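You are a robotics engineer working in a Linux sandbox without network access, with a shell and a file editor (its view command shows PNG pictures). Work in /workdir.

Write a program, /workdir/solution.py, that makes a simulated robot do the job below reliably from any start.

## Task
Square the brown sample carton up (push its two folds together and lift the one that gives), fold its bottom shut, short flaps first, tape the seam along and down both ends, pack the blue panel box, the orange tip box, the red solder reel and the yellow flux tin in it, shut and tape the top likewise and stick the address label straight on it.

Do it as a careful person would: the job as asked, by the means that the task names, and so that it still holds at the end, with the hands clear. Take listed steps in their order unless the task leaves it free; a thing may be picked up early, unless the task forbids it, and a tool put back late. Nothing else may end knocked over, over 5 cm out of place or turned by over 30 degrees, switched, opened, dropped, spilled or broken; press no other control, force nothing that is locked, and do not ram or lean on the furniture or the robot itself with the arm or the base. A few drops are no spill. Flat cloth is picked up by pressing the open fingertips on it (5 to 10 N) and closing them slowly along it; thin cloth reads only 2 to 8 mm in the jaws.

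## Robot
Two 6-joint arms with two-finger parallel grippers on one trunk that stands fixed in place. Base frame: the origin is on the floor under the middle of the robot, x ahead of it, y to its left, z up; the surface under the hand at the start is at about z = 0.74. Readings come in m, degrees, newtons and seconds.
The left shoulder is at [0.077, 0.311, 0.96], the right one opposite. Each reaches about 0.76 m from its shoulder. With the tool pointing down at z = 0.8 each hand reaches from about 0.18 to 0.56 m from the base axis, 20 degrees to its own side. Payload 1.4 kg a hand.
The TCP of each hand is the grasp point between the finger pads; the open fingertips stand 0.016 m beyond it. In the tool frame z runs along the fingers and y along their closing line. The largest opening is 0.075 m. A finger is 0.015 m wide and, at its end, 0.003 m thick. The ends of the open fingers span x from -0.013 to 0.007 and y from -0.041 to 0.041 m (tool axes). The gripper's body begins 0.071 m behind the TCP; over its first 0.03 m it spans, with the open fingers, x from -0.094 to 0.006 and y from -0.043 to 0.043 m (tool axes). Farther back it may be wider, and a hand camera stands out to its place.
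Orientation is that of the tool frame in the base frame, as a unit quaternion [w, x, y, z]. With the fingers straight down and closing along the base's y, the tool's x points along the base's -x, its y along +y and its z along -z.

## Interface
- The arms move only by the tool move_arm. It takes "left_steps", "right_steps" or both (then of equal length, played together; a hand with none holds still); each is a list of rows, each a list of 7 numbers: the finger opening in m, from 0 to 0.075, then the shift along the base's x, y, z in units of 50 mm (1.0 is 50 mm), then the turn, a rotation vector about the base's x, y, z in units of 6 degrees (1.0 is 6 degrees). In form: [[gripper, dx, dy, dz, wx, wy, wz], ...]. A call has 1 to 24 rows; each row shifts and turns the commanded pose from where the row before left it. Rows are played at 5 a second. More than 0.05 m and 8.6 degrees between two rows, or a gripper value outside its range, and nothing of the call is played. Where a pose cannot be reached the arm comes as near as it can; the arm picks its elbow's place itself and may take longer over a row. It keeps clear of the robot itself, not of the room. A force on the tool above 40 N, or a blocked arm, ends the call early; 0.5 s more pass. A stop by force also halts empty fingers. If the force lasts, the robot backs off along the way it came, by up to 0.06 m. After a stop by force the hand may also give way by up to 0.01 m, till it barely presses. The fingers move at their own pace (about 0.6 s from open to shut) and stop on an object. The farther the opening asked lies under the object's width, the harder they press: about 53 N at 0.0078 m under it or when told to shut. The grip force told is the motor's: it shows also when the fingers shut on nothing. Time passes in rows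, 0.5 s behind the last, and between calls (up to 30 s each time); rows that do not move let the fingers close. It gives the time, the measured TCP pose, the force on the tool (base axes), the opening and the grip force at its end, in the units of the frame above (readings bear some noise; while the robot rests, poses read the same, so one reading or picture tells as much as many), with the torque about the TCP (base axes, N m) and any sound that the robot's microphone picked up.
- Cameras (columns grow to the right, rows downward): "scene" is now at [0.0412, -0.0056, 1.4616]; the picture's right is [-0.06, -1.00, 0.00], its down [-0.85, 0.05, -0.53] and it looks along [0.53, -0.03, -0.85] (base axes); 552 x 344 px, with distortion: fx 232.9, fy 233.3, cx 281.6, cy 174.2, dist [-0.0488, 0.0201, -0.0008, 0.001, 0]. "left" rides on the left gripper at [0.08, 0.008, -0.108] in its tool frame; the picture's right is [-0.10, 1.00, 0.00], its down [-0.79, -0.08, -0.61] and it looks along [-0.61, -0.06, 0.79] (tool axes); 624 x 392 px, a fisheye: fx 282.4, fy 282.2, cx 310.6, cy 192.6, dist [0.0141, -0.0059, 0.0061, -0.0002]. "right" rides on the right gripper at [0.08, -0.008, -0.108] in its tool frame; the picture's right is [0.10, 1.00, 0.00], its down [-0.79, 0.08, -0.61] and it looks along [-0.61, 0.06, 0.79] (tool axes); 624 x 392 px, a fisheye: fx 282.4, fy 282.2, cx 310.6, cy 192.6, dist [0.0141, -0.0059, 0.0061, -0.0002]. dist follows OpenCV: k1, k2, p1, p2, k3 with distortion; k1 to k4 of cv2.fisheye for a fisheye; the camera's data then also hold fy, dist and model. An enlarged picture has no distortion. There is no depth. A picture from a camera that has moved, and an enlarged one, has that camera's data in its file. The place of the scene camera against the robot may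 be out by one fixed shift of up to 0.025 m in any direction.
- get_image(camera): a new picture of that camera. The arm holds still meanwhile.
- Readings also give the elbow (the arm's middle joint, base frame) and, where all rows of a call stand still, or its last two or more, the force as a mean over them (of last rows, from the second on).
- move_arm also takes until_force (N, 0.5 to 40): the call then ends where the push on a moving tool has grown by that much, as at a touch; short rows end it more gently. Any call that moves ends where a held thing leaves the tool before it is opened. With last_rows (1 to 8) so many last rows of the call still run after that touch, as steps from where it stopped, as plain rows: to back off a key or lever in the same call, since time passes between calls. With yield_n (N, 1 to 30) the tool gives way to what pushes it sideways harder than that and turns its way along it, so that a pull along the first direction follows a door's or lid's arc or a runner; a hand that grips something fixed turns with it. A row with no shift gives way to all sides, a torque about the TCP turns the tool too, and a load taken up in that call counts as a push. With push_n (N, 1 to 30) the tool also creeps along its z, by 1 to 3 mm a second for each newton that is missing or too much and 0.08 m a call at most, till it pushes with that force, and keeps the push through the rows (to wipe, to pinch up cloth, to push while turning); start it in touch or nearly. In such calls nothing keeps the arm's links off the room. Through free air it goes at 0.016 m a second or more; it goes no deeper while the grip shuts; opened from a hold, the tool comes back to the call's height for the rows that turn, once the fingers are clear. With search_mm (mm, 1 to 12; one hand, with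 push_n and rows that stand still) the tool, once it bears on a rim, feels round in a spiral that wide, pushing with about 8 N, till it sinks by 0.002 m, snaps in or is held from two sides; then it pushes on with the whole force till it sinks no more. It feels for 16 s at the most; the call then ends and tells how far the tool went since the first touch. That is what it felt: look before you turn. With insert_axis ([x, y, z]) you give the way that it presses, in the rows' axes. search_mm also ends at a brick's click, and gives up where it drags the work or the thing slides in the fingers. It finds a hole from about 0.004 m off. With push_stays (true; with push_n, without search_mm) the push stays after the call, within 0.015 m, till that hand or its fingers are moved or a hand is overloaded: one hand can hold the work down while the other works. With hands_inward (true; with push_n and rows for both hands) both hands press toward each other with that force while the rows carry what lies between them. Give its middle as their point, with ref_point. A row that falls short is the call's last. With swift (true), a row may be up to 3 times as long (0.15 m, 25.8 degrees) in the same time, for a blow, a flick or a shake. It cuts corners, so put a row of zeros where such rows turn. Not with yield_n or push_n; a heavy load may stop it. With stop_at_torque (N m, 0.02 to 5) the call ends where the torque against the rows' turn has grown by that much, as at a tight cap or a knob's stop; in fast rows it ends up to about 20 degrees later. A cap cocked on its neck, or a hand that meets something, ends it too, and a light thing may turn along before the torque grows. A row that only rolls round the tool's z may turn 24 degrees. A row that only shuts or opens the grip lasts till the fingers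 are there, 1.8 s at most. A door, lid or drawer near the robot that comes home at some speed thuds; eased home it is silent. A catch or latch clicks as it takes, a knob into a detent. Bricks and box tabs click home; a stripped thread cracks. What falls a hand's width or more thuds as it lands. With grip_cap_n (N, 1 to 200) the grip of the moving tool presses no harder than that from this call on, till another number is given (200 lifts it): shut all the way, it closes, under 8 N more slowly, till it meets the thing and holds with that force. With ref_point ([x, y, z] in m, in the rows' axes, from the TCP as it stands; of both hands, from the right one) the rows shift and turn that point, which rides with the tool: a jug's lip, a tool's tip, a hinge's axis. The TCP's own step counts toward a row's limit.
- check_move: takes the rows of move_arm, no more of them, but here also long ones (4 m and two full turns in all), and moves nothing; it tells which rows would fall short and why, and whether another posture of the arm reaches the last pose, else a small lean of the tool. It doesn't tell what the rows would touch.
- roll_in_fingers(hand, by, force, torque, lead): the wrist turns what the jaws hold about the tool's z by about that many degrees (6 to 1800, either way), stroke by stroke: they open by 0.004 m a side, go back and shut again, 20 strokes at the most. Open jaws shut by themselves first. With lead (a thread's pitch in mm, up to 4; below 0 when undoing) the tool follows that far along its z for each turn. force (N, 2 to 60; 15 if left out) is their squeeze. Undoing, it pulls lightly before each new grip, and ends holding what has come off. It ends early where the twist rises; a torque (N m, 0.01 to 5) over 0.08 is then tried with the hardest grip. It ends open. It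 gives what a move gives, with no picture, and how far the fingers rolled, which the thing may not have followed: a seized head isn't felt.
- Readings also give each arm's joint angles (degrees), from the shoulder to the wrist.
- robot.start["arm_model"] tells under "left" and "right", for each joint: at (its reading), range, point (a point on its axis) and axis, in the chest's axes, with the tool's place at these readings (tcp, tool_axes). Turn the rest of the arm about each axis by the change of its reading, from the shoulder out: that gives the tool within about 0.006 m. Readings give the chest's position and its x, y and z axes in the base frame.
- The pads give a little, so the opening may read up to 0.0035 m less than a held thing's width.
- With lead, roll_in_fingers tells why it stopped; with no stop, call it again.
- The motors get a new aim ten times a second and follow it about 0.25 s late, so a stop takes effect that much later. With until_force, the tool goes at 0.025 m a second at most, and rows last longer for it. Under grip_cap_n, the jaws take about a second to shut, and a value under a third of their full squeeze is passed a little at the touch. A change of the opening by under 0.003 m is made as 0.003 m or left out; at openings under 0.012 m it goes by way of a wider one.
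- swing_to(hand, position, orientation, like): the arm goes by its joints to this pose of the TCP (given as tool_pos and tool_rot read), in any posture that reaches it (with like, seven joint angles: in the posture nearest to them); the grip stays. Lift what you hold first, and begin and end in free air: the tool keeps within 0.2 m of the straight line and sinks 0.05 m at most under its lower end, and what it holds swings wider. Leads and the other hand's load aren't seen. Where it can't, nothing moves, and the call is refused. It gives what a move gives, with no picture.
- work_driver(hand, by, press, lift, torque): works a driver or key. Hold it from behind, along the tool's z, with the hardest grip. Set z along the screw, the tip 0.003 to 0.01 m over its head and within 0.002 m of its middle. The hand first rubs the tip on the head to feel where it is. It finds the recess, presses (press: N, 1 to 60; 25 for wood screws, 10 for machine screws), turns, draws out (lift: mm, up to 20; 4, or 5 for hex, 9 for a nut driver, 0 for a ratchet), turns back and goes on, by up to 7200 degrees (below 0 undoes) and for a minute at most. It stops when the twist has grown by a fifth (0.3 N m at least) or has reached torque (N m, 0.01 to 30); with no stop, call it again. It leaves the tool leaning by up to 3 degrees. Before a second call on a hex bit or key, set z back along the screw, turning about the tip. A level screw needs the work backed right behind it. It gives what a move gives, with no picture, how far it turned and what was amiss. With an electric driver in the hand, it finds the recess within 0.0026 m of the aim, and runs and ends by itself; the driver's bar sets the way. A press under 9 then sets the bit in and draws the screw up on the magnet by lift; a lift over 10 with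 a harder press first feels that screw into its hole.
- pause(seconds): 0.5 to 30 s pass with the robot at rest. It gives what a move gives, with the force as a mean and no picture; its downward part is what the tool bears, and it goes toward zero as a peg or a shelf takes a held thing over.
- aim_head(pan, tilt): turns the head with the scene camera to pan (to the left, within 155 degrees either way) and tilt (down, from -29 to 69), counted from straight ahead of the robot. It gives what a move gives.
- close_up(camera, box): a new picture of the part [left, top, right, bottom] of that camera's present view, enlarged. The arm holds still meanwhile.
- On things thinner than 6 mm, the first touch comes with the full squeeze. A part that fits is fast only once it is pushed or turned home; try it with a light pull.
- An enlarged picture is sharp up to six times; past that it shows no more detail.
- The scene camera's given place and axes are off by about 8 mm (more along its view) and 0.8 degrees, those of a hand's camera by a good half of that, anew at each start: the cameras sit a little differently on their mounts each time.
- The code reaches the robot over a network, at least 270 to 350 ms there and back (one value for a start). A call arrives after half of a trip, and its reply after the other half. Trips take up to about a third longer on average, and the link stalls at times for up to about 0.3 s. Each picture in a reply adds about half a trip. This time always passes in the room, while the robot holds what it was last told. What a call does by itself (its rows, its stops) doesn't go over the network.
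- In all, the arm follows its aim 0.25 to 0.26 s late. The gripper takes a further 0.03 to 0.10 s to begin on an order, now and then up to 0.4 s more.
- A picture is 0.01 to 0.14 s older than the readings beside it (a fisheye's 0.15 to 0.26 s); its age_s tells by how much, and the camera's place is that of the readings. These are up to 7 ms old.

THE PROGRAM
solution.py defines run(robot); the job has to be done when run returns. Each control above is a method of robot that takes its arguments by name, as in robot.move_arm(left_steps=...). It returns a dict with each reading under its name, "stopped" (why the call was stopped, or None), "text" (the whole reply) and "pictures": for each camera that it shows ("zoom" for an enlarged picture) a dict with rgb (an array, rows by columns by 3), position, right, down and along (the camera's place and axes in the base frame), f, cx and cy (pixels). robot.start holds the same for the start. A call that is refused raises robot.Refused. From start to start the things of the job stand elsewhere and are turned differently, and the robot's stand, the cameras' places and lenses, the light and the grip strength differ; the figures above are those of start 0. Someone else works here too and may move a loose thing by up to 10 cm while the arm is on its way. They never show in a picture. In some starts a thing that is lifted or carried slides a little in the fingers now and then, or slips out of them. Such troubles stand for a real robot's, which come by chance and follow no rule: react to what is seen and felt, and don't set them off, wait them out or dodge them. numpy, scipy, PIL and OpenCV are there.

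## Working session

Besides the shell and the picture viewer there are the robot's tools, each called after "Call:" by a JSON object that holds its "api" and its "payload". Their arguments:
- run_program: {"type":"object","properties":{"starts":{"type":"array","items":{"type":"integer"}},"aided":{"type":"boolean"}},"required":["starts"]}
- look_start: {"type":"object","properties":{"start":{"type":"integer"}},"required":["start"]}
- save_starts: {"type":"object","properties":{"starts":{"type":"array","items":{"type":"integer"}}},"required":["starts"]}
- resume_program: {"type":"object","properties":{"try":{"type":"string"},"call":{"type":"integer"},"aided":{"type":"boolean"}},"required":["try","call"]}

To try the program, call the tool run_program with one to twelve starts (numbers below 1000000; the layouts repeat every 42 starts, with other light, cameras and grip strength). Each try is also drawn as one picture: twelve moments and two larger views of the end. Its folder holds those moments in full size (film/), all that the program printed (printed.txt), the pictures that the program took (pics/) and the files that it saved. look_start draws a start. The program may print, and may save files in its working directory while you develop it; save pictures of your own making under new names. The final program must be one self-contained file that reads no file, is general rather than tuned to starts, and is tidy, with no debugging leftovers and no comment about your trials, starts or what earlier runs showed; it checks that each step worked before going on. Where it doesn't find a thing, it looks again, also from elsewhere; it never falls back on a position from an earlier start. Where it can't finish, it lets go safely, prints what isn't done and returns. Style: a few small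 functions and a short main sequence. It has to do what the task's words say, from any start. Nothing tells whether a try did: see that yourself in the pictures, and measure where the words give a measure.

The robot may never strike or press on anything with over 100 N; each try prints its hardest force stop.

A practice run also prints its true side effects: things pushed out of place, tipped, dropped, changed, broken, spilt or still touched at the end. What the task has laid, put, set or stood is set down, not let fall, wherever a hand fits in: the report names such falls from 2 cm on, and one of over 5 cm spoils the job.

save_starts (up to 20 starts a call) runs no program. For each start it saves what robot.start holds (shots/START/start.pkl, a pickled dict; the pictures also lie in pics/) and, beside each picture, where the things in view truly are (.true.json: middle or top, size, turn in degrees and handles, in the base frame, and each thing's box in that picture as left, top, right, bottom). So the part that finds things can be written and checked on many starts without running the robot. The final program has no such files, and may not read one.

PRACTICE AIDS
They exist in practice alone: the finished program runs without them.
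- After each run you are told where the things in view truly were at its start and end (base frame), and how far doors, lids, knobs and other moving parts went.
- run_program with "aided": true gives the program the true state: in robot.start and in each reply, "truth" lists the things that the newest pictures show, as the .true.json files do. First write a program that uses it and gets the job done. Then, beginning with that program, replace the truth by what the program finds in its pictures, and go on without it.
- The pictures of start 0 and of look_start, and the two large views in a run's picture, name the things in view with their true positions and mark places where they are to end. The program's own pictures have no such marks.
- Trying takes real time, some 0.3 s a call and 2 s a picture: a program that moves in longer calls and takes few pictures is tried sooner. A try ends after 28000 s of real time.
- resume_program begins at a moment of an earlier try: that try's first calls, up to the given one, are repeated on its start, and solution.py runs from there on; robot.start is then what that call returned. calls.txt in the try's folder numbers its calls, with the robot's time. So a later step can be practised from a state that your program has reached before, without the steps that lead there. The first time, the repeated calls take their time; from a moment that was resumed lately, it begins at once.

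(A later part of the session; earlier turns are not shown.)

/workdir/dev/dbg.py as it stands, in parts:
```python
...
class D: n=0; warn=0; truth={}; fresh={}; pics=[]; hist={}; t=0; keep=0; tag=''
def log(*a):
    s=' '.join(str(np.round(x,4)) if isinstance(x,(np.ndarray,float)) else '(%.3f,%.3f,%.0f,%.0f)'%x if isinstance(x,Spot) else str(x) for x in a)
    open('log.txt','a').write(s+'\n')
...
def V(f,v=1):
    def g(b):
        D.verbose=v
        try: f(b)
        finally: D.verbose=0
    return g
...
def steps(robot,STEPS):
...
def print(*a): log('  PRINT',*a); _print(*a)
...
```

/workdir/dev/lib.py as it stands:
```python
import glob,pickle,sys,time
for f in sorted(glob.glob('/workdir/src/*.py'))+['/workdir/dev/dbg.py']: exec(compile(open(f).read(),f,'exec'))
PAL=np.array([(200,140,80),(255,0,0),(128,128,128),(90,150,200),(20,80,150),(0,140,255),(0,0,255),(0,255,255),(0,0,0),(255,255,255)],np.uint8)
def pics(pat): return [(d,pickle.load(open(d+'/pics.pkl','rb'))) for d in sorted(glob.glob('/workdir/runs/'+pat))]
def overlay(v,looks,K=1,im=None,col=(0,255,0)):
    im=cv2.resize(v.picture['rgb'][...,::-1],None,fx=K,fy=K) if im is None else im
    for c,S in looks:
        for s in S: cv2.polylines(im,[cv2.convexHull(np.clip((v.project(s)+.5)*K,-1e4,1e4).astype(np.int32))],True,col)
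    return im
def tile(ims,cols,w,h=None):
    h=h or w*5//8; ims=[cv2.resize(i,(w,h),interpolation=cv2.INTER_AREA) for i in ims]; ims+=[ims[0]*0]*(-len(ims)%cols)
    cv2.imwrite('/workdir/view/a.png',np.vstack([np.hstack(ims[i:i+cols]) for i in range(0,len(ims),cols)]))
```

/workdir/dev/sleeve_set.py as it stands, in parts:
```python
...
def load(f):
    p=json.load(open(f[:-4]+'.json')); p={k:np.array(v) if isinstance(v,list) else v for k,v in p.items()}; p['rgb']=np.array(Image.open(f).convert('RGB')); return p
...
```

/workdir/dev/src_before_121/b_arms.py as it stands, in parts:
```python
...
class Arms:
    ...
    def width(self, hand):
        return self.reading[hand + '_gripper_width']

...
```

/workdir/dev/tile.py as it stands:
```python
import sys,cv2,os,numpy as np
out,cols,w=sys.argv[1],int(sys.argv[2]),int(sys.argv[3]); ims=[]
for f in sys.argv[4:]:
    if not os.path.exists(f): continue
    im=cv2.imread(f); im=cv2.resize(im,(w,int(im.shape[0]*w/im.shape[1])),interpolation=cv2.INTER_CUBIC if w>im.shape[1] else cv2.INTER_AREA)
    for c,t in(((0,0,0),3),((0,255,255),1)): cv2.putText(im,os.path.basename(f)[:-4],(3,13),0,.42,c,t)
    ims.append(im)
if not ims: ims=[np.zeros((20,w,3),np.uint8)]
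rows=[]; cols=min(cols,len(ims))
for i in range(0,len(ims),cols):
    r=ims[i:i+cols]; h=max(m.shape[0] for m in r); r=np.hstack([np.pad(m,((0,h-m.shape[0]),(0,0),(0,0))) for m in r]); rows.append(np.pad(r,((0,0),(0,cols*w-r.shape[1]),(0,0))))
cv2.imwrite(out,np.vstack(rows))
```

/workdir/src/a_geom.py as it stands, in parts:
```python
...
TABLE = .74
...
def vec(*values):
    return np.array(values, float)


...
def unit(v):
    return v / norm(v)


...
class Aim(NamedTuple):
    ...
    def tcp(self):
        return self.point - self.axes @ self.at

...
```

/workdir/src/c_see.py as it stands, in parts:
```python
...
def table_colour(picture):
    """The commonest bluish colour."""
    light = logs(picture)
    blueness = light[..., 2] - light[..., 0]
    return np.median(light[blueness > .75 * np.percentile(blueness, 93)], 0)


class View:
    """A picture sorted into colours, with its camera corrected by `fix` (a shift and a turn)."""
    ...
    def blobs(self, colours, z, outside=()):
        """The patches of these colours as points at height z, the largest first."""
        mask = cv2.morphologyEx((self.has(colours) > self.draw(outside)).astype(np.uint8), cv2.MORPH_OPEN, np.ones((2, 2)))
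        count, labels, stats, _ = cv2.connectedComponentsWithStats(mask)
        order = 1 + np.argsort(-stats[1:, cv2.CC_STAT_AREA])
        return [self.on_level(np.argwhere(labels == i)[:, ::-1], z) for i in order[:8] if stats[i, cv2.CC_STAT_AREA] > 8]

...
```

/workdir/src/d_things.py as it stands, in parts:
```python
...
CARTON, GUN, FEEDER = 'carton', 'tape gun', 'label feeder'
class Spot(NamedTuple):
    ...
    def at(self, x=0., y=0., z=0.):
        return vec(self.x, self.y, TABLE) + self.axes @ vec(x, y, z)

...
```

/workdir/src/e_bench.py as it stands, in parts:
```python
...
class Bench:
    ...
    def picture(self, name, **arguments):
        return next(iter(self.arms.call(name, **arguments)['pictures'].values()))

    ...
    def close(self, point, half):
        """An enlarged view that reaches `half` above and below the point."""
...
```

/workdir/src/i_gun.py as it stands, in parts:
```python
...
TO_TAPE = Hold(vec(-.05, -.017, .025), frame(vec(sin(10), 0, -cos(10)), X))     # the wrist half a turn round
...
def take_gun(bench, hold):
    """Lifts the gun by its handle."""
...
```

```bash
cd /workdir && P=runs/125_start12/pics; python3 dev/tile.py view/t.png 3 420 $P/456_zoom.png $P/458_right.png $P/469_zoom.png runs/125_start2/pics/160_zoom.png runs/125_start2/film/08_281s.png runs/125_start10/pics/$(ls runs/125_start10/pics | grep -v json | awk -F_ '$1>150' | sed -n '4p'); ls runs/125_start10/pics | grep -v json | awk -F_ '$1>140' | tr '\n' ' '; cat src/b_arms.py
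```

```text
154_zoom.png 155_zoom.png 161_zoom.png 163_zoom.png 173_zoom.png 180_zoom.png 189_zoom.png 196_zoom.png 205_zoom.png 212_zoom.png 222_zoom.png 

# ---------------------------------------------------------------- moving the arms

MOST_LEAD = vec(7, 7, 7, 25, 25, 12)
MOST_LAG = .105                                         # farther behind its command, an arm counts as blocked


class Arms:
    """Moves the soft arms: by checked ways through free air, and with feedback where they touch."""

    def __init__(self, robot):
        self.robot = robot
        self.reading = robot.start
        self.sent = {hand: (*self.pose(hand), min(.075, self.width(hand))) for hand in SIDE}
        self.lead = {hand: np.zeros(6) for hand in SIDE}       # how far the joints' commands run ahead
        self.aim = {}
        self.load = {}                                         # balls of what a hand holds
        self.unsure = set()                                    # hands whose commanded pose a stop has changed
        self.sounds = ''
        self.random = np.random.default_rng(0)

    def call(self, name, **arguments):
        reply = getattr(self.robot, name)(**arguments)
        if 't' in reply:
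            self.reading = reply
            self.sounds += ''.join(line for line in reply['text'].split('\n') if line.startswith('heard'))
        return reply

    def pose(self, hand):
        return vec(*self.reading[hand + '_tool_pos']), from_quaternion(self.reading[hand + '_tool_rot'])

    def point(self, hand, at=TIP):
        tcp, axes = self.pose(hand)
        return tcp + axes @ at

    def width(self, hand):
        return self.reading[hand + '_gripper_width']

    def play(self, paths, step, **options):
        """Runs each hand through its list of (tcp, axes, opening); False if that was cut short."""
        rows, poses = {hand: [] for hand in paths}, {hand: [] for hand in paths}
        last = {hand: self.sent[hand] for hand in paths}
        for stage in zip(*paths.values()):
            stage = dict(zip(paths, stage))
            moves = {hand: (to[0] - last[hand][0], rotvec(to[1] @ last[hand][1].T)) for hand, to in stage.items()}
            count = max(max(norm(shift), norm(turn) * .3) for shift, turn in moves.values()) // step + 1
            for hand, (shift, turn) in moves.items():
                tcp, axes, grip = last[hand]
                for part in np.arange(1, count + 1) / count:
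                    opening = float(np.clip(grip + part * (stage[hand][2] - grip), 0, .075))
                    rows[hand].append([opening, *map(float, np.r_[shift / .05, np.degrees(turn) / 6] / count)])
                    poses[hand].append((tcp + part * shift, cv2.Rodrigues(part * turn)[0] @ axes, opening))
            last = stage
        for first in range(0, len(rows[hand]), 24):
            reply = self.call('move_arm', **{h + '_steps': rows[h][first:first + 24] for h in paths}, **options)
            stopped = reply['stopped'] or 'out of reach' in reply['text']
            for hand in paths:
                end = poses[hand][:first + 24][-1]
                self.sent[hand] = (*self.pose(hand), end[2]) if stopped else end
            if stopped:
                self.unsure |= set(paths)
                return False
        return True

    def command(self, hand, aim):
        """The pose to ask for so that the hand comes to its aim and presses there."""
        q = joints(hand, aim)
        jac = jacobian(hand, q, aim.at)[:3]
        strain = jac.T @ (aim.push + aim.drag) / STIFFNESS
        strain = np.degrees(strain) / max(1, norm(jac @ strain) / MOST_LAG)
        return (*forward(hand, np.clip(q + self.lead[hand] + strain, LOW + .5, HIGH - .5))[:2], aim.grip)

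    def glide(self, *stages, step=.015, **options):
        """Straight from one stage ({hand: aim}) to the next, without feedback."""
        self.aim.update(stages[-1])
        return self.play({hand: [self.command(hand, stage[hand]) for stage in stages] for hand in stages[0]},
                         step, **options)

    def correct(self, hand, aim, limit):
        """Adds to the lead what the hand lags behind its aim, except along its push. Returns that lag."""
        tcp, axes = self.pose(hand)
        lag = shift = aim.point - tcp - axes @ aim.at
        jac = jacobian(hand, joints(hand, aim), aim.at)
        if aim.push.any():
            along = unit(aim.push)
            spring = along @ np.linalg.inv(jac[:3] / STIFFNESS @ jac[:3].T)
            shift = lag - along * (spring @ lag) / (spring @ along)
            lag = lag - along * (lag @ along)
        lead = self.lead[hand] + .8 * np.degrees(np.linalg.solve(jac, np.r_[shift, rotvec(aim.axes @ axes.T)]))
        force = np.linalg.lstsq(jac[:3].T / FRICTION[:, None], STIFFNESS * np.radians(lead) / FRICTION, rcond=None)[0]
        self.lead[hand] = lead / max(1, norm(force) / limit, *np.abs(lead) / MOST_LEAD)
        return norm(lag)

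    def follow(self, *stages, within=.004, limit=14, tries=3, step=.012, most=1.):
        """From stage to stage with feedback, straining by `limit` newtons at most.

        False as soon as a hand is stopped, or stays farther than `most` from its aim.
        """
        for stage in stages:
            for _ in range(tries):
                if not self.glide(stage, step=step):
                    return False
                lag = max(self.correct(hand, aim, limit) for hand, aim in stage.items())
                if lag < within:
                    break
            if lag > most:
                return False
        return True

    def feel(self, hand, aim):
        """Presses at the aim, and returns the shift along the push from there to where the hand comes to rest."""
        if not self.follow({hand: aim}, within=.003, limit=9, tries=1):
            raise Trouble('the %s arm was stopped' % hand)
        return unit(aim.push) * ((self.point(hand, aim.at) - aim.point) @ unit(aim.push))

    def shove(self, hand, aim, shift):
        """Pushes on from the aim, harder while nothing gives, till the hand has made this shift."""
        aim, along = aim.moved(self.feel(hand, aim)), unit(shift)
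        push, gone = aim.push, 0.
        while gone < norm(shift) - .004 and norm(push) < 19:
            if not self.glide({hand: aim.moved((gone + .008) * along).pressing(push)}):
                break
            before, gone = gone, (self.point(hand, aim.at) - aim.point) @ along
            push = push + 1.5 * unit(push) * (gone - before < .004)

    def grip(self, hand, width, **options):
        self.aim[hand] = self.aim[hand].opened(width)
        self.play({hand: [(*self.sent[hand][:2], width)]}, 1, **options)

    def let_go(self, hand, width, back=.06):
        """Eases off where the hand is, opens it, and draws it back along its fingers."""
        tcp, axes = self.pose(hand)
        self.lead[hand] = np.zeros(6)
        self.glide({hand: Aim(tcp, axes, self.aim[hand].grip, NONE)})
        self.grip(hand, width)
        self.glide({hand: self.aim[hand].moved(-back * axes[:, 2])})

    def withdraw(self, *hands, back=.09):
        """Eases off and draws the hands back along their fingers, all at once."""
        here = {hand: Aim(*self.pose(hand), self.aim[hand].grip, NONE) for hand in hands}
        self.lead.update({hand: np.zeros(6) for hand in hands})
        self.glide(here, {hand: aim.moved(-back * aim.axes[:, 2]) for hand, aim in here.items()})

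    def stroke(self, *stages, step=.008):
        """Glides through the stages, and draws back if that is cut short."""
        done = self.glide(*stages, step=step)
        if not done:
            self.withdraw(*stages[0])
        return done

    def wait(self, seconds):
        self.call('pause', seconds=seconds)

    def tool_balls(self, hand, width):
        return np.vstack([hand_balls(width), *([self.load[hand]] if hand in self.load else [])])

    def apart(self, hand, q, width):
        """The gap to the other arm, at each of the joint angles q."""
        other = OTHER[hand]
        balls = arm_balls(hand, q, self.tool_balls(hand, width))[..., None, :]
        still = arm_balls(other, inverse(other, *self.pose(other)), self.tool_balls(other, self.width(other)))
        return (np.linalg.norm(balls[..., :3] - still[:, :3], axis=-1) - balls[..., 3] - still[:, 3]).min((-1, -2))

    def clearance(self, hand, q, width, obstacles):
        """The least gap to the obstacles, the trunk and the other arm, at each of the joint angles q."""
        balls = arm_balls(hand, q, self.tool_balls(hand, width))
        return np.min([self.apart(hand, q, width), *(box.gap(balls).min(-1) for box in obstacles + TRUNK)], 0)

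    def plan(self, hand, aim, obstacles):
        """A short way in joint angles that keeps off everything, or None."""
        start, goal = inverse(hand, *self.pose(hand)), joints(hand, aim)
        width = max(aim.grip, self.width(hand))
        ends = self.clearance(hand, np.array([start, goal]), width, obstacles) - .004

        def route(vias):
            nodes = [start, *vias, goal]
            return np.vstack([np.linspace(a, b, int(np.abs((b - a) * vec(1, 1, 1, .6, .6, .4)).max() / 2.5) + 2)[1:]
                              for a, b in zip(nodes, nodes[1:])])

        def free(way, margin):
            run = np.linalg.norm(np.diff(forward(hand, way)[0], axis=0, prepend=self.pose(hand)[0][None]), axis=1).cumsum()
            need = np.minimum(margin, np.minimum(ends[0] + run / 6, ends[1] + (run[-1] - run) / 6))
            return all((self.clearance(hand, way[part], width, obstacles) > need[part]).all()
                       for part in (slice(2, None, 5), slice(None)))

        if free(route([]), .035):
            return route([])
        for margin, spread in ((.035, 12), (.03, 25), (.015, 15), (.015, 40)):
            tries = [np.clip(start + np.outer(np.sort(self.random.random(count)), goal - start)
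                             + self.random.normal(0, spread, (count, 6)) - vec(0, spread / 2, 0, 0, 0, 0),
                             LOW + 5, HIGH - 5) for count in (1, 2) * 100]
            for way in sorted(map(route, tries), key=len):
                if free(way, margin):
                    return way
        return None

    def travel(self, hand, aim, obstacles):
        """Takes one hand through free air to its aim."""
        for _ in range(3):
            way = self.plan(hand, aim, obstacles)
            if way is None:
                raise Trouble('no free way for the %s arm' % hand)
            self.lead[hand], self.aim[hand] = np.zeros(6), aim
            tcps, axes, _ = forward(hand, np.clip(way[::-2][::-1], LOW + .5, HIGH - .5))
            if self.play({hand: [(*pose, aim.grip) for pose in zip(tcps, axes)]}, .04):
                return self.settle(hand)
        raise Trouble('the %s arm was stopped on its way' % hand)

    def settle(self, hand):
        """After a stop, tells the robot afresh which pose is commanded."""
        if hand in self.unsure:
            tcp, axes, _ = self.sent[hand]
            try:
                self.call('swing_to', hand=hand, position=list(map(float, tcp)), orientation=to_quaternion(axes),
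                          like=self.reading[hand + '_joint angles'])
                self.unsure.discard(hand)
            except self.robot.Refused:
                pass
```

View /workdir/view/t.png

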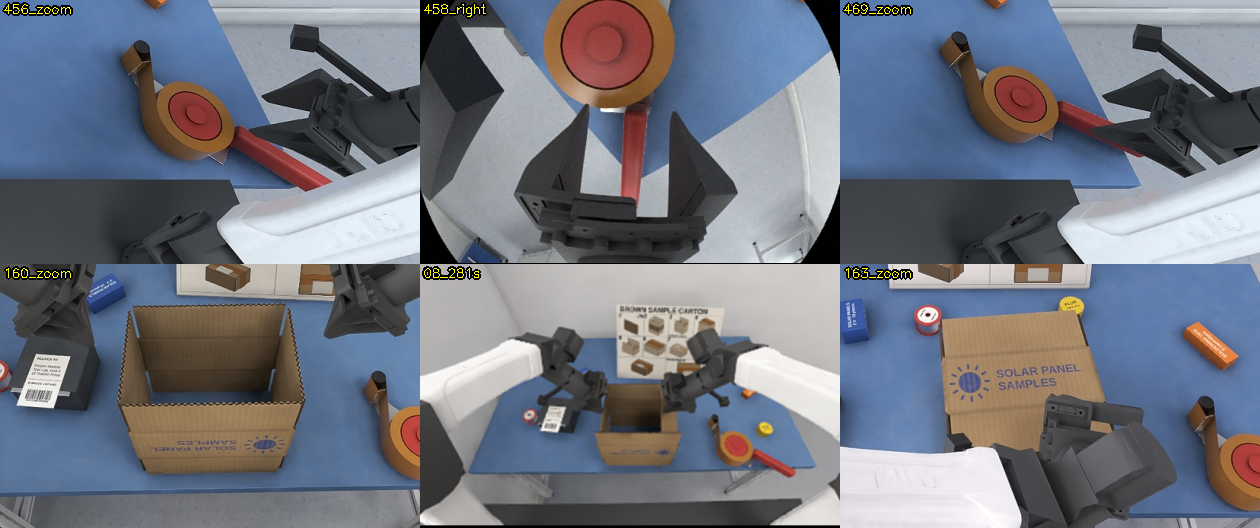

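```bash
cd /workdir && cat > dev/y1.py <<'EOF'
def t2(b):
    _hg=globals()['holds_gun']
    def hg(b): r=_hg(b); log('   holds',r,b.arms.width('right')); b.close(b.spots[GUN].at(-.05,0,.03),.09) if GUN in b.spots else 0; cv2.imwrite('g%d.png'%D.n,b.detail.picture['rgb'][...,::-1]); return r
    globals()['holds_gun']=hg
    V(lambda b: take_gun(b,TO_TAPE),1)(b)
def run(robot):
    if robot.start['t']<400: steps(robot,[('stand',0),('short',V(fold_short,2))])
    else: steps(robot,[('long',0),('x',t2)])
EOF
dev/res "125_start2:stand 125_start12:long" dev/y1.py
```

```text
runs/125_start2 stand call 128
runs/125_start12 long call 395
23:06:21
```

Call:
{"api": "resume_program", "payload": {"try": "125_start2", "call": 128, "aided": true}}

```text
start 2: the program ran to its end; ended at 337 s after 58 calls; force stops 0; side effects: none; picture: runs/126_start2/film.png
truly, at the start (base frame, m): blue panel box middle [0.688, 0.23, 0.759], turned 129.0 degrees; brown sample carton inside top [0.448, 0.078, 0.818], turned -108.0 degrees; orange tip box middle [0.605, -0.501, 0.752], turned 126.0 degrees; red solder reel middle [0.488, 0.402, 0.756], turned -18.0 degrees; yellow flux tin middle [0.416, -0.482, 0.755], turned -78.0 degrees; address label middle [0.445, 0.285, 0.815], turned -96.0 degrees; label feeder middle [0.477, 0.282, 0.777], turned -96.0 degrees; brown sample carton left bottom flap middle [0.42, 0.124, 0.748], turned to 0.0 degrees (shut 90.0, open 0.0); brown sample carton front bottom flap middle [0.406, 0.091, 0.742], turned to 0.0 degrees (shut 90.0, open 0.0); brown sample carton back bottom flap middle [0.36, -0.052, 0.751], turned to 0.0 degrees (shut 90.0, open 0.0); brown sample carton left wall middle [0.499, 0.099, 0.748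], turned to 2.0 degrees (shut 90.0, open 0.0); brown sample carton back wall middle [0.443, -0.078, 0.751], turned to 178.0 degrees (shut 90.0, open 0.0); brown sample carton left top flap middle [0.577, 0.074, 0.748], turned to 0.0 degrees (shut 90.0, open 0.0); brown sample carton front top flap middle [0.57, 0.039, 0.742], turned to 0.0 degrees (shut 90.0, open 0.0); brown sample carton back top flap middle [0.525, -0.104, 0.751], turned to 0.0 degrees (shut 90.0, open 0.0); red tape gun middle [0.469, -0.306, 0.769], turned 10.0 degrees
truly, at the end (base frame, m): brown sample carton middle [0.296, -0.087, 0.864], turned -89.0 degrees; blue panel box middle [0.688, 0.23, 0.759], turned 129.0 degrees; brown sample carton inside top [0.373, -0.086, 0.906], turned -89.0 degrees; orange tip box middle [0.605, -0.501, 0.752], turned 126.0 degrees; red solder reel middle [0.488, 0.402, 0.756], turned -18.0 degrees; yellow flux tin middle [0.416, -0.482, 0.755], turned -78.0 degrees; address label middle [0.445, 0.285, 0.815], turned -96.0 degrees; brown sample carton back bottom flap middle [0.451, -0.089, 0.95], turned to -1.4 degrees (shut 90.0, open 0.0); brown sample carton right bottom flap middle [0.375, -0.182, 0.942], turned to 27.0 degrees (shut 90.0, open 0.0); brown sample carton front bottom flap middle [0.296, -0.087, 0.95], turned to 0.0 degrees (shut 90.0, open 0.0); brown sample carton left bottom flap middle [0.371, 0.019, 0.946], turned to 7.6 degrees (shut 90.0, open 0.0); brown sample carton back wall middle [0.45, -0.089, 0.864], turned to 91.9 degrees (shut 90.0, open 0.0); brown sample carton right wall middle [0.375, -0.2, 0.864], turned to 88.1 degrees (shut 90.0, open 0.0); brown sample carton left wall middle [0.371, 0.024, 0.864], turned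 to 88.1 degrees (shut 90.0, open 0.0); brown sample carton back top flap middle [0.449, -0.089, 0.778], turned to 1.3 degrees (shut 90.0, open 0.0); brown sample carton left top flap middle [0.371, 0.024, 0.782], turned to -0.0 degrees (shut 90.0, open 0.0)
truly, parts that move: brown sample carton left bottom flap turns from 90 (shut) to 0 (open) degrees: 0 at the start, 0 to 20.9 on the way, 7.6 at the end; brown sample carton front bottom flap turns from 90 (shut) to 0 (open) degrees: 0 at the start, 0 to 0.1 on the way, 0 at the end; brown sample carton back bottom flap turns from 90 (shut) to 0 (open) degrees: 0 at the start, -1.5 to 1.5 on the way, -1.4 at the end; brown sample carton left wall turns from 90 (shut) to 0 (open) degrees: 2 at the start, 2 to 135 on the way, 88.1 at the end; brown sample carton back wall turns from 90 (shut) to 0 (open) degrees: 178 at the start, 45 to 178 on the way, 91.9 at the end; brown sample carton left top flap turns from 90 (shut) to 0 (open) degrees: 0 at the start, 0 to 0 on the way, -0 at the end; brown sample carton front top flap turns from 90 (shut) to 0 (open) degrees: 0 at the start, 0 to 1.9 on the way, 1.4 at the end; brown sample carton back top flap turns from 90 (shut) to 0 (open) degrees: 0 at the start, 0 to 1.8 on the way, 1.3 at the end
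```

Call:
{"api": "resume_program", "payload": {"try": "125_start12", "call": 395, "aided": true}}

```text
start 12: the program ran to its end; ended at 878 s after 60 calls; force stops 0; side effects: so gun is still touched; picture: runs/127_start12/film.png
truly, at the start (base frame, m): brown sample carton middle [0.431, 0.034, 0.742], turned -100.0 degrees; blue panel box middle [0.435, 0.209, 0.759], turned 14.0 degrees; brown sample carton inside top [0.389, 0.041, 0.818], turned -100.0 degrees; orange tip box middle [0.538, -0.502, 0.752], turned -149.0 degrees; red solder reel middle [0.443, 0.361, 0.756], turned 28.0 degrees; yellow flux tin middle [0.625, -0.233, 0.755], turned -123.0 degrees; address label middle [0.238, 0.247, 0.815], turned -80.0 degrees; red tape gun middle [0.369, -0.306, 0.769], turned 10.0 degrees; label feeder middle [0.271, 0.253, 0.777], turned -80.0 degrees; brown sample carton right bottom flap middle [0.318, -0.134, 0.744], turned to -0.0 degrees (shut 90.0, open 0.0); brown sample carton right wall middle [0.4, -0.148, 0.744], turned to 2.0 degrees (shut 90.0, open 0.0); brown sample carton back bottom flap middle [0.32, -0.099, 0.751], turned to 0.0 degrees (shut 90.0, open 0.0); brown sample carton back wall middle [0.405, -0.114, 0.751], turned to 178.0 degrees (shut 90.0, open 0.0); brown sample carton back top flap middle [0.491, -0.128, 0.751], turned to 0.0 degrees (shut 90.0, open 0.0)
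truly, at the end (base frame, m): brown sample carton middle [0.378, -0.099, 0.864], turned 2.0 degrees; blue panel box middle [0.433, 0.23, 0.759], turned -1.0 degrees; brown sample carton inside top [0.375, -0.022, 0.906], turned 2.0 degrees; orange tip box middle [0.538, -0.502, 0.752], turned -149.0 degrees; red solder reel middle [0.443, 0.361, 0.756], turned 28.0 degrees; yellow flux tin middle [0.625, -0.233, 0.755], turned -123.0 degrees; address label middle [0.238, 0.247, 0.815], turned -80.0 degrees; red tape gun middle [0.38, -0.471, 0.852], turned 88.0 degrees; brown sample carton back bottom flap middle [0.38, 0.024, 0.935], turned to 53.3 degrees (shut 90.0, open 0.0); brown sample carton back wall middle [0.379, 0.055, 0.864], turned to 92.4 degrees (shut 90.0, open 0.0); brown sample carton right bottom flap middle [0.452, -0.018, 0.907], turned to 91.9 degrees (shut 90.0, open 0.0); brown sample carton left bottom flap middle [0.304, -0.026, 0.902], turned to 98.8 degrees (shut 90.0, open 0.0); brown sample carton front bottom flap middle [0.377, -0.068, 0.935], turned to 53.4 degrees (shut 90.0, open 0.0); brown sample carton back top flap middle [0.379, 0.054, 0.778], turned to 0.9 degrees (shut 90.0, open 0.0); brown sample carton left wall middle [0.267, -0.026, 0.864], turned to 87.6 degrees (shut 90.0, open 0.0); label feeder middle [0.271, 0.253, 0.777], turned -80.0 degrees
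truly, parts that move: brown sample carton right bottom flap turns from 90 (shut) to 0 (open) degrees: -0 at the start, -0 to 151.1 on the way, 91.9 at the end; brown sample carton right wall turns from 90 (shut) to 0 (open) degrees: 2 at the start, 2 to 135 on the way, 87.6 at the end; brown sample carton back bottom flap turns from 90 (shut) to 0 (open) degrees: 0 at the start, -2.4 to 90.4 on the way, 53.3 at the end; brown sample carton back wall turns from 90 (shut) to 0 (open) degrees: 178 at the start, 45 to 178 on the way, 92.4 at the end; brown sample carton back top flap turns from 90 (shut) to 0 (open) degrees: 0 at the start, 0 to 4.5 on the way, 0.9 at the end; brown sample carton left bottom flap turns from 90 (shut) to 0 (open) degrees: 0 at the start, -0.2 to 162.7 on the way, 98.8 at the end; brown sample carton front top flap turns from 90 (shut) to 0 (open) degrees: 0 at the start, -2.8 to 2.6 on the way, 0.2 at the end; brown sample carton left top flap turns from 90 (shut) to 0 (open) degrees: 0 at the start, 0 to 1.5 on the way, 1.3 at the end
```

```bash
cd /workdir; cut -c1-150 runs/126_*/log.txt | sed -E 's/ +/ /g' | head -40; cut -c1-150 runs/127_*/log.txt | sed -E 's/ +/ /g' | head -24; ls runs/127_*/*.png
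```

```text
#129 t=0 find carton (0.383,0.001,-90,93) m0.06 err 0,-2,0 tilt 90 bbf=0 btf=0 bw=89 fbf=0 lbf=0 lw=90 rbf=0 rtf=0 rw=90
 shear 0.6
#132 t=270 find carton (0.383,0.001,-90,93) m0.08 err 0,-2,0 tilt 90 bbf=0 bw=89 fbf=0 lbf=0 ltf=0 lw=90 rbf=0 rtf=0 rw=90
#134 L [ 0 -1 3] [0 0 1] w0 R [ 0 -1 0] [ 1 -1 1] w0 [306 2] -90.0 90 bw=89 lw=90 rw=90
#136 L [ 0 -1 1] [0 1 0] w0 R [-1 -1 1] [ 1 -1 0] w0 [306 2] -90.0 90 bw=89 lw=90 rw=90
#138 L [-2 3 -2] [-2 1 0] w0 R [-1 -3 -1] [-1 -2 0] w0 [305 5] -90.0 90 bw=89 lbf=2 lw=90 rbf=3 rw=90
#140 L [ 0 6 -2] [-2 3 -1] w0 R [ 2 -6 -1] [-1 -4 0] w0 [305 5] -90.0 90 bw=89 lbf=8 lw=90 rbf=10 rw=90
#142 L [ 1 5 -3] [-1 3 0] w0 R [ 1 -4 -2] [ 0 -4 0] w0 [305 5] -90.0 90 bw=89 lbf=9 lw=90 rbf=11 rw=90
#144 L [ 1 4 -1] [-3 4 -1] w0 R [ 0 -3 -2] [-1 -4 1] w0 [305 5] -90.0 90 bw=89 lbf=10 lw=90 rbf=12 rw=90
#146 L [2 5 0] [-2 5 1] w0 R [ 2 -2 2] [ 1 -4 2] w0 [305 2] -90.0 90 bw=90 lbf=14 lw=89 rbf=24 rw=89
#148 L [1 1 1] [4 3 2] w0 R [-3 -2 -4] [-1 -4 1] w0 [301 -8] -91.0 90 bw=92 lbf=15 lw=87 rbf=45 rw=87
#150 L [2 1 2] [0 5 2] w0 R [-2 -2 -2] [ 0 -4 1] w0 [299 -14] -90.0 90 bw=93 lbf=17 lw=86 rbf=56 rw=86
#152 L [ -6 -17 1] [0 0 0] w0 R [-2 15 4] [-1 0 -1] w0 [295 -52] -89.0 90 bw=93 lbf=4 lw=86 rbf=26 rw=86
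#154 L [-3 -8 1] [-1 0 0] w0 R [0 7 2] [0 0 0] w0 [295 -52] -89.0 90 bw=93 lbf=4 lw=86 rbf=26 rw=86
#156 L [-1 -2 -1] [-4 1 -2] w0 R [ 0 2 -1] [ 1 0 -1] w0 [295 -52] -89.0 90 bw=93 lbf=4 lw=86 rbf=26 rw=86
#158 L [1 1 1] [3 0 1] w0 R [ 2 -2 4] [0 0 1] w0 [295 -52] -89.0 90 bw=93 lbf=4 lw=86 rbf=26 rw=86
#160 L [0 2 0] [-1 0 1] w0 R [-1 0 0] [-2 -1 0] w0 [295 -52] -89.0 90 bw=93 lbf=4 lw=86 rbf=26 rw=86
#162 L [ 0 -1 1] [0 0 0] w0 R [-1 0 0] [-4 -1 0] w0 [295 -52] -89.0 90 bw=93 lbf=4 lw=86 rbf=26 rw=86
#164 L [0 0 1] [0 0 1] w0 R [0 0 1] [ 2 -1 1] w0 [295 -52] -89.0 90 bw=93 lbf=4 lw=86 rbf=26 rw=86
#166 L [ 1 -1 2] [0 0 1] w0 R [ 0 1 -1] [1 0 2] w0 [295 -53] -89.0 90 bw=93 lbf=6 lw=86 rbf=26 rw=86
#168 L [ 1 -1 2] [0 0 2] w0 R [0 0 1] [2 1 1] w0 [295 -53] -89.0 90 bw=94 lbf=7 lw=85 rbf=26 rw=85
#170 L [ 1 -2 5] [2 1 2] w0 R [-1 -1 -1] [-2 0 0] w0 [295 -53] -89.0 90 bw=94 lbf=9 lw=85 rbf=26 rw=85
#172 L [ 9 -8 12] [-4 4 6] w0 R [ 1 -1 -1] [ 1 0 -1] w0 [297 -65] -89.0 90 btf=1 bw=89 lbf=20 lw=90 rbf=26 rw=90
#174 L [ -4 5 -12] [0 1 0] w0 R [ 0 0 -1] [0 0 1] w0 [296 -77] -90.0 90 bw=91 lbf=8 lw=88 rbf=28 rw=88
#176 L [ -6 7 -10] [2 0 0] w0 R [ 0 -1 -1] [-1 -1 0] w0 [296 -77] -90.0 90 bw=91 lbf=7 lw=88 rbf=28 rw=88
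#178 L [-3 3 -4] [-2 1 -1] w0 R [0 0 0] [2 0 0] w0 [296 -78] -90.0 90 bw=91 lbf=7 lw=88 rbf=28 rw=88
#180 L [1 0 5] [-4 3 0] w0 R [0 0 2] [0 0 0] w0 [296 -85] -89.0 90 bw=91 lbf=9 lw=88 rbf=28 rw=88
#182 L [0 0 2] [0 1 1] w0 R [0 0 2] [-1 1 0] w0 [296 -86] -89.0 90 bw=91 lbf=9 lw=88 rbf=29 rw=88
#185 L [-2 0 -2] [-4 2 -2] w0 R [-1 -1 -3] [-2 0 -1] w0 [296 -87] -89.0 90 bw=91 lbf=7 lw=88 rbf=27 rw=88
#186 t=336 find carton (0.377,-0.088,-87,90) m0.20 err 4,0,1 tilt 90 bbf=-1 btf=1 bw=91 fbf=0 lbf=7 ltf=0 lw=88 rbf=27 rw=88
== short call 186 t=336
real 67 sim 336 calls 186
#398 t=807 find gun (0.249,-0.494,50,0) m0.01 err -2,9,0
#399 R [ 1 -1 3] [ 1 -2 0] w65
#400 R [1 1 1] [ 1 -1 1] w65
 handle seen -8
#402 R [-3 2 -1] [-1 1 0] w65
#403 R [-2 0 39] [-7 -5 24] w66
#404 R [-2 1 38] [-8 -6 31] w66
 holds False 0.0
#408 R [0 2 4] [-2 1 2] w0
#410 R [ 2 2 -1] [ 0 1 -2] w60
#412 t=825 find gun (0.285,-0.482,61,0) m0.02 err -1,9,0
#414 t=827 find gun (0.285,-0.482,62,0) m0.01 err -1,9,0
#415 R [ 2 -1 3] [0 0 1] w66
#416 R [0 0 1] [ 1 -2 0] w66
 handle seen -4
#418 R [-1 2 -1] [-1 3 0] w66
#419 R [ 0 -1 38] [-5 -3 22] w66
#420 R [-1 -1 37] [-6 -5 26] w66
 holds False 0.0
#424 R [-1 2 4] [-2 3 3] w0
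#426 R [ 3 3 -2] [ 1 -2 -2] w60
#428 t=844 find gun (0.323,-0.472,75,0) m0.02 err -1,9,0
#430 t=846 find gun (0.322,-0.472,75,0) m0.01 err -2,9,0
#431 R [3 0 2] [-1 0 1] w66
runs/127_start12/film.png
runs/127_start12/g407.png
runs/127_start12/g423.png
runs/127_start12/g439.png
runs/127_start12/g454.png
```

```bash
cd /workdir && python3 dev/tile.py view/t.png 3 420 runs/127_start12/g407.png runs/127_start12/g454.png $(ls runs/127_start12/pics/*right.png | head -1) $(ls runs/125_start12/pics/*right.png | head -1) $(ls runs/125_start1/pics/*right.png | sed -n '2p;3p'); grep -h -B1 "== short" runs/125_*/log.txt | grep find | awk '{print $6}' | tr '\n' ' '; sed -n '/^class Gun/,/^class Feeder/p;/^class Tube/,/^ITEMS/p' src/d_things.py
```

```text
m0.01 m0.01 m0.01 m0.02 m0.02 m0.03 m0.02 m0.20 m0.03 m0.01 m0.01 m0.02 m0.03 m0.02 m0.02 m0.01 class Gun(NamedTuple):
    """x runs from the handle to the roller. It lies on its side, unless a fall has left it rolled about x."""
    roll: int = 0
    colour, size, period, bends = 'red', (.3, .125, .055), 360, ()

    def pose(self, spot):
        """Where the gun's own origin and axes are."""
        pitch, height = {90: (-6.7, .046), -90: (-20.6, .049)}.get(self.roll, (0, .029))
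        axes = spot.axes @ spin(1, pitch) @ spin(0, self.roll)
        return spot.at(z=height) - .029 * axes[:, 2], axes

    def boxes(self, spot):
        origin, axes = self.pose(spot)
        return [Box(origin + axes @ np.mean(ranges, 1), np.ptp(ranges, 1) / 2, axes) for ranges in (
            ((-.154, -.02), (-.03, -.004), (0, .045)), ((-.018, .092), (-.035, .05), (0, .058)),
            ((-.005, .08), (-.048, .063), (0, .058)), ((.08, .154), (-.063, -.02), (0, .055)))]

    def looks(self, spot):
        origin, axes = self.pose(spot)
        own, front = Spot(0, 0, 0), axes[:, 2] @ (1.46 * Z - origin) > 0
        band = np.array([own.at(x, y, z) for x, y in ((.13, -.0555), (.086, .032)) for z in (.005, .053)])
        plate = np.array([own.at(x, y) for x, y in ((-.035, -.035), (-.035, .024), (.064, .028), (.141, -.042))])
        parts = [
            ('white grey', [plate] * (not front)),
            ('red', [own.box((-.1535, -.03), (-.028, -.006), (.014, .044)).corners(), own.drum(.034, (.055 * front,), .037, .0075)]),
            ('dark', [own.drum(.0125, (.054 * front,), .141, -.05)]),
            ('tape orange', [own.drum(.055, (.005, .053), .037, .0075), own.drum(.0125, (.005, .053), .141, -.05), band])]
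        return [(colours, [origin + (solid - own.at()) @ axes.T for solid in solids]) for colours, solids in parts]


class Feeder(NamedTuple):
class Tube:
    """The opened carton on its side; bend is the angle of its short walls to the table."""
    colour, size, period, bends = 'card', (.33, .246, .157), 180, (2, 45, 90, 120)

    def boxes(self, spot):
        shift, height = .152 * cos(spot.bend), .152 * sin(spot.bend) + .005
        return [spot.box((part * shift - .114 + min(0, shift / 3), part * shift + .114 + max(0, shift / 3)),
                         (-.123, .123), (part * height, (part + 1 / 3) * height)) for part in (0, 1 / 3, 2 / 3)]

    def looks(self, spot):
        floor = spot.block(LENGTH, .246, .004 + .004 * cos(spot.bend)).corners()
        return [('card', [np.vstack([floor, floor + spot.axes @ vec(cos(spot.bend), 0, sin(spot.bend)) * .153])])]


class Sleeve:
    """The opened carton on its end, with no flap folded; bend is the angle between its walls."""
    colour, size, period, bends, rim = 'card', (.3, .2, .246), 180, (25, 60, 90, 125), BOTTOM_UP

    def boxes(self, spot):
        short, long = spot.shifted(turn=spot.bend), spot
        return [Box(spot.at(z=.123) + s * apart * across.axes[:, 0], vec(half, .002, .123), wall.axes)
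                for wall, half, across, apart in ((short, WIDTH / 2, long, .112), (long, LENGTH / 2, short, .0765))
                for s in (1, -1)]

    def looks(self, spot):
        return [(self.colour, [box.corners() for box in self.boxes(spot)])]


class Standing(NamedTuple):
    """The squared carton, x along its seam; bend is how far the pair of flaps being worked on is folded in."""
    rim: float              # the height of the upper creases
    pair: str
    colour, size, period, bends = 'card tape', (.3, .2, .24), 180, (-60, 0, 50, 95)

    def boxes(self, spot):
        short, long = (spot.bend, 0) if self.pair == 'short' else (90, spot.bend)
        flaps = []
        for turn, half, across, angle in ((0, .112, .072, short), (180, .112, .072, short),
                                          (90, .0765, .11, long), (270, .0765, .11, long)):
            axes = spin(2, spot.yaw + turn) @ spin(1, -angle)
            flaps.append(Box(spot.shifted(turn=turn).at(half, 0, self.rim) + axes[:, 2] * FLAP / 2,
                             vec(.002, across, FLAP / 2), axes))
        return [spot.block(LENGTH, WIDTH, self.rim), *flaps]

    def looks(self, spot):
        return [(self.colour, [box.corners() for box in self.boxes(spot)])]


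ITEMS = {'blue panel box': Item('blue sheen', (.08, .046, .038), 180),
```

View /workdir/view/t.png

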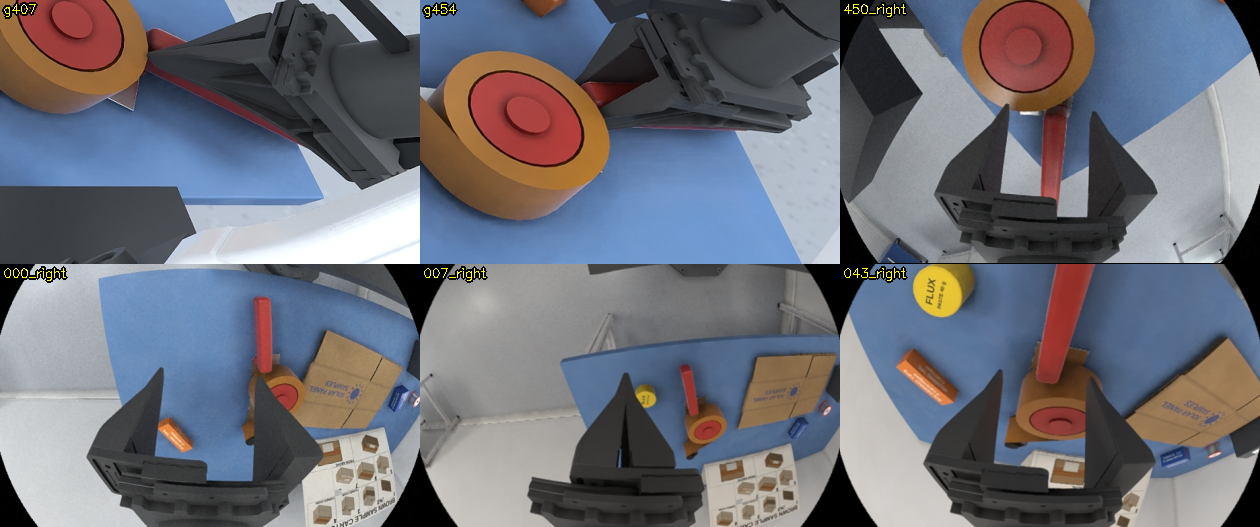

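```bash
cd /workdir && cat dev/sleeve_set.py | head -30; sed -n '/    def blobs/,/    def edge_turn/p' src/c_see.py; cat > /tmp/h.py <<'EOF'
exec(open('/workdir/dev/sleeve_set.py').read())
import glob
for R in sorted(glob.glob('/workdir/runs/125_*'))+['/workdir/runs/127_start12']:
    fs=sorted(glob.glob(R+'/pics/*right.png')); tab=table_colour(load(sorted(glob.glob(R.replace('127','125')+'/pics/*right.png'))[1])); o=[]
    for f in fs[2:]:
        p=load(f); v=View(p,tab)
        Mt=np.array([[.10,1,0],[-.79,.08,-.61],[-.61,.06,.79]]).T; u,_,w=np.linalg.svd(Mt); Mt=u@w
        A=np.array([p['right'],p['down'],p['along']]).T@Mt.T; tcp=vec(*p['position'])-A@vec(.08,-.008,-.108)
        if abs(tcp[2]-TABLE-.075)>.008: continue
        fx=unit(A[:,0]*vec(1,1,0)); F=np.array([fx,np.cross(Z,fx),Z]).T
        for b in v.blobs('red',TABLE+.055):
            q=(b-tcp)@F; lo,hi=np.percentile(q[:,:2],(1,99),axis=0)
            if abs(hi[0]-lo[0]-.066)<.012 and abs(hi[1]-lo[1]-.066)<.012: o.append('%s:%s/%s'%(f[-13:-10],np.round((lo+hi)*500).astype(int),np.round((hi-lo)*1000).astype(int)))
    print(R[-11:],*o)
EOF
python3 /tmp/h.py; grep -h "roller" runs/125_start{1,3,4,5,9,11,13}/log.txt | awk '{printf "%s %s %s %s| ",$2,$3,$4,$5}' | cut -c1-900
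```

```text
exec(open('/workdir/dev/lib.py').read())
import re,glob,json
from PIL import Image
def load(f):
    p=json.load(open(f[:-4]+'.json')); p={k:np.array(v) if isinstance(v,list) else v for k,v in p.items()}; p['rgb']=np.array(Image.open(f).convert('RGB')); return p
def zooms(R):
    calls=[l.split() for l in open(R+'/calls.txt') if l[0].isdigit()]
    return dict(zip([int(c[0]) for c in calls if c[-1]=='close_up'],sorted(glob.glob(R+'/pics/*zoom.png'),key=lambda f:int(f.split('/')[-1].split('_')[0]))))
def bench_of(R,m): return unmark(pickle.load(open(R+'/state.pkl','rb'))[m][1])
def sleeves(pat):
  for R in sorted(sum((glob.glob('/workdir/runs/'+p) for p in pat),[])):
    L=open(R+'/log.txt').read()
    if '== survey' not in L or '== square' not in L: continue
    Zs=zooms(R); b=bench_of(R,'square')
    for l in L.split('== square')[1].split('== short')[0].split('\n'):
        m=re.match(r'#(\d+) t=\d+ find carton \((.*?)\) m\S+ err (\S+) tilt 90 (.*)',l)
        if not m or re.search(r'bf=-?(\d\d|[4-9])',m[4]) or ' lw=' not in ' '+m[4]: continue
        s=Spot(*map(float,m[2].split(','))); e=list(map(float,m[3].split(','))); lw=float(re.search(r'lw=(\d+)',m[4])[1])+.5
        yield R,b,Zs[int(m[1])],s,Spot(s.x-e[0]/1000,s.y-e[1]/1000,s.yaw-e[2],lw)
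    def blobs(self, colours, z, outside=()):
        """The patches of these colours as points at height z, the largest first."""
        mask = cv2.morphologyEx((self.has(colours) > self.draw(outside)).astype(np.uint8), cv2.MORPH_OPEN, np.ones((2, 2)))
        count, labels, stats, _ = cv2.connectedComponentsWithStats(mask)
        order = 1 + np.argsort(-stats[1:, cv2.CC_STAT_AREA])
        return [self.on_level(np.argwhere(labels == i)[:, ::-1], z) for i in order[:8] if stats[i, cv2.CC_STAT_AREA] > 8]

    def edge_turn(self, colours, middle, along, out):
/125_start1 043:[-108  -23]/[78 69] 642:[ -69 -136]/[78 73]
125_start10 043:[-88 -25]/[66 62]
125_start11 043:[-101  -27]/[66 67] 987:[-101  -18]/[62 62]
125_start12 458:[53 22]/[64 63] 474:[56 25]/[60 63] 489:[57 31]/[57 62] 505:[58 33]/[56 62]
125_start13 044:[-105  -25]/[66 66] 972:[-103  -25]/[70 65]
/125_start2 048:[-74 -14]/[55 63]
/125_start3 044:[-85 -17]/[63 63]
/125_start4 043:[-100  -22]/[69 67] 018:[-86 -22]/[59 61]
/125_start5 137:[-99 -10]/[75 54]
/125_start9 043:[-102  -36]/[77 73]
127_start12 483:[58 30]/[57 62] 499:[57 32]/[57 61]
[ 0 15] -6.0| [ 0 15] -7.0| [ 9 16] -8.0| [ 3 18] -7.0| [6 2] -1.0 | [0 4] -1.5 | [2 5] -3.25 | [2 7] -4.0 | [-1 0] -2.25 | [ 0 -2] -1.5| [-13 -8] 2.0 | [-7 -7] 1.5 | [8 8] -7.5 | [1 1] -3.25 | [ 8 11] -8.5| [-3 -2] -1.75 | [6 5] -3.0 | [4 5] -3.0 | [6 4] -4.0 | [3 4] -3.0 | [14 5] -2.25 | [14 5] -2.5 | [14 3] -1.5 | [12 3] -2.0 | [15 -1] -0.5 | [14 0] -0.5 | [12 -2] -0.5 | [12 -3] -0.5 | 
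```

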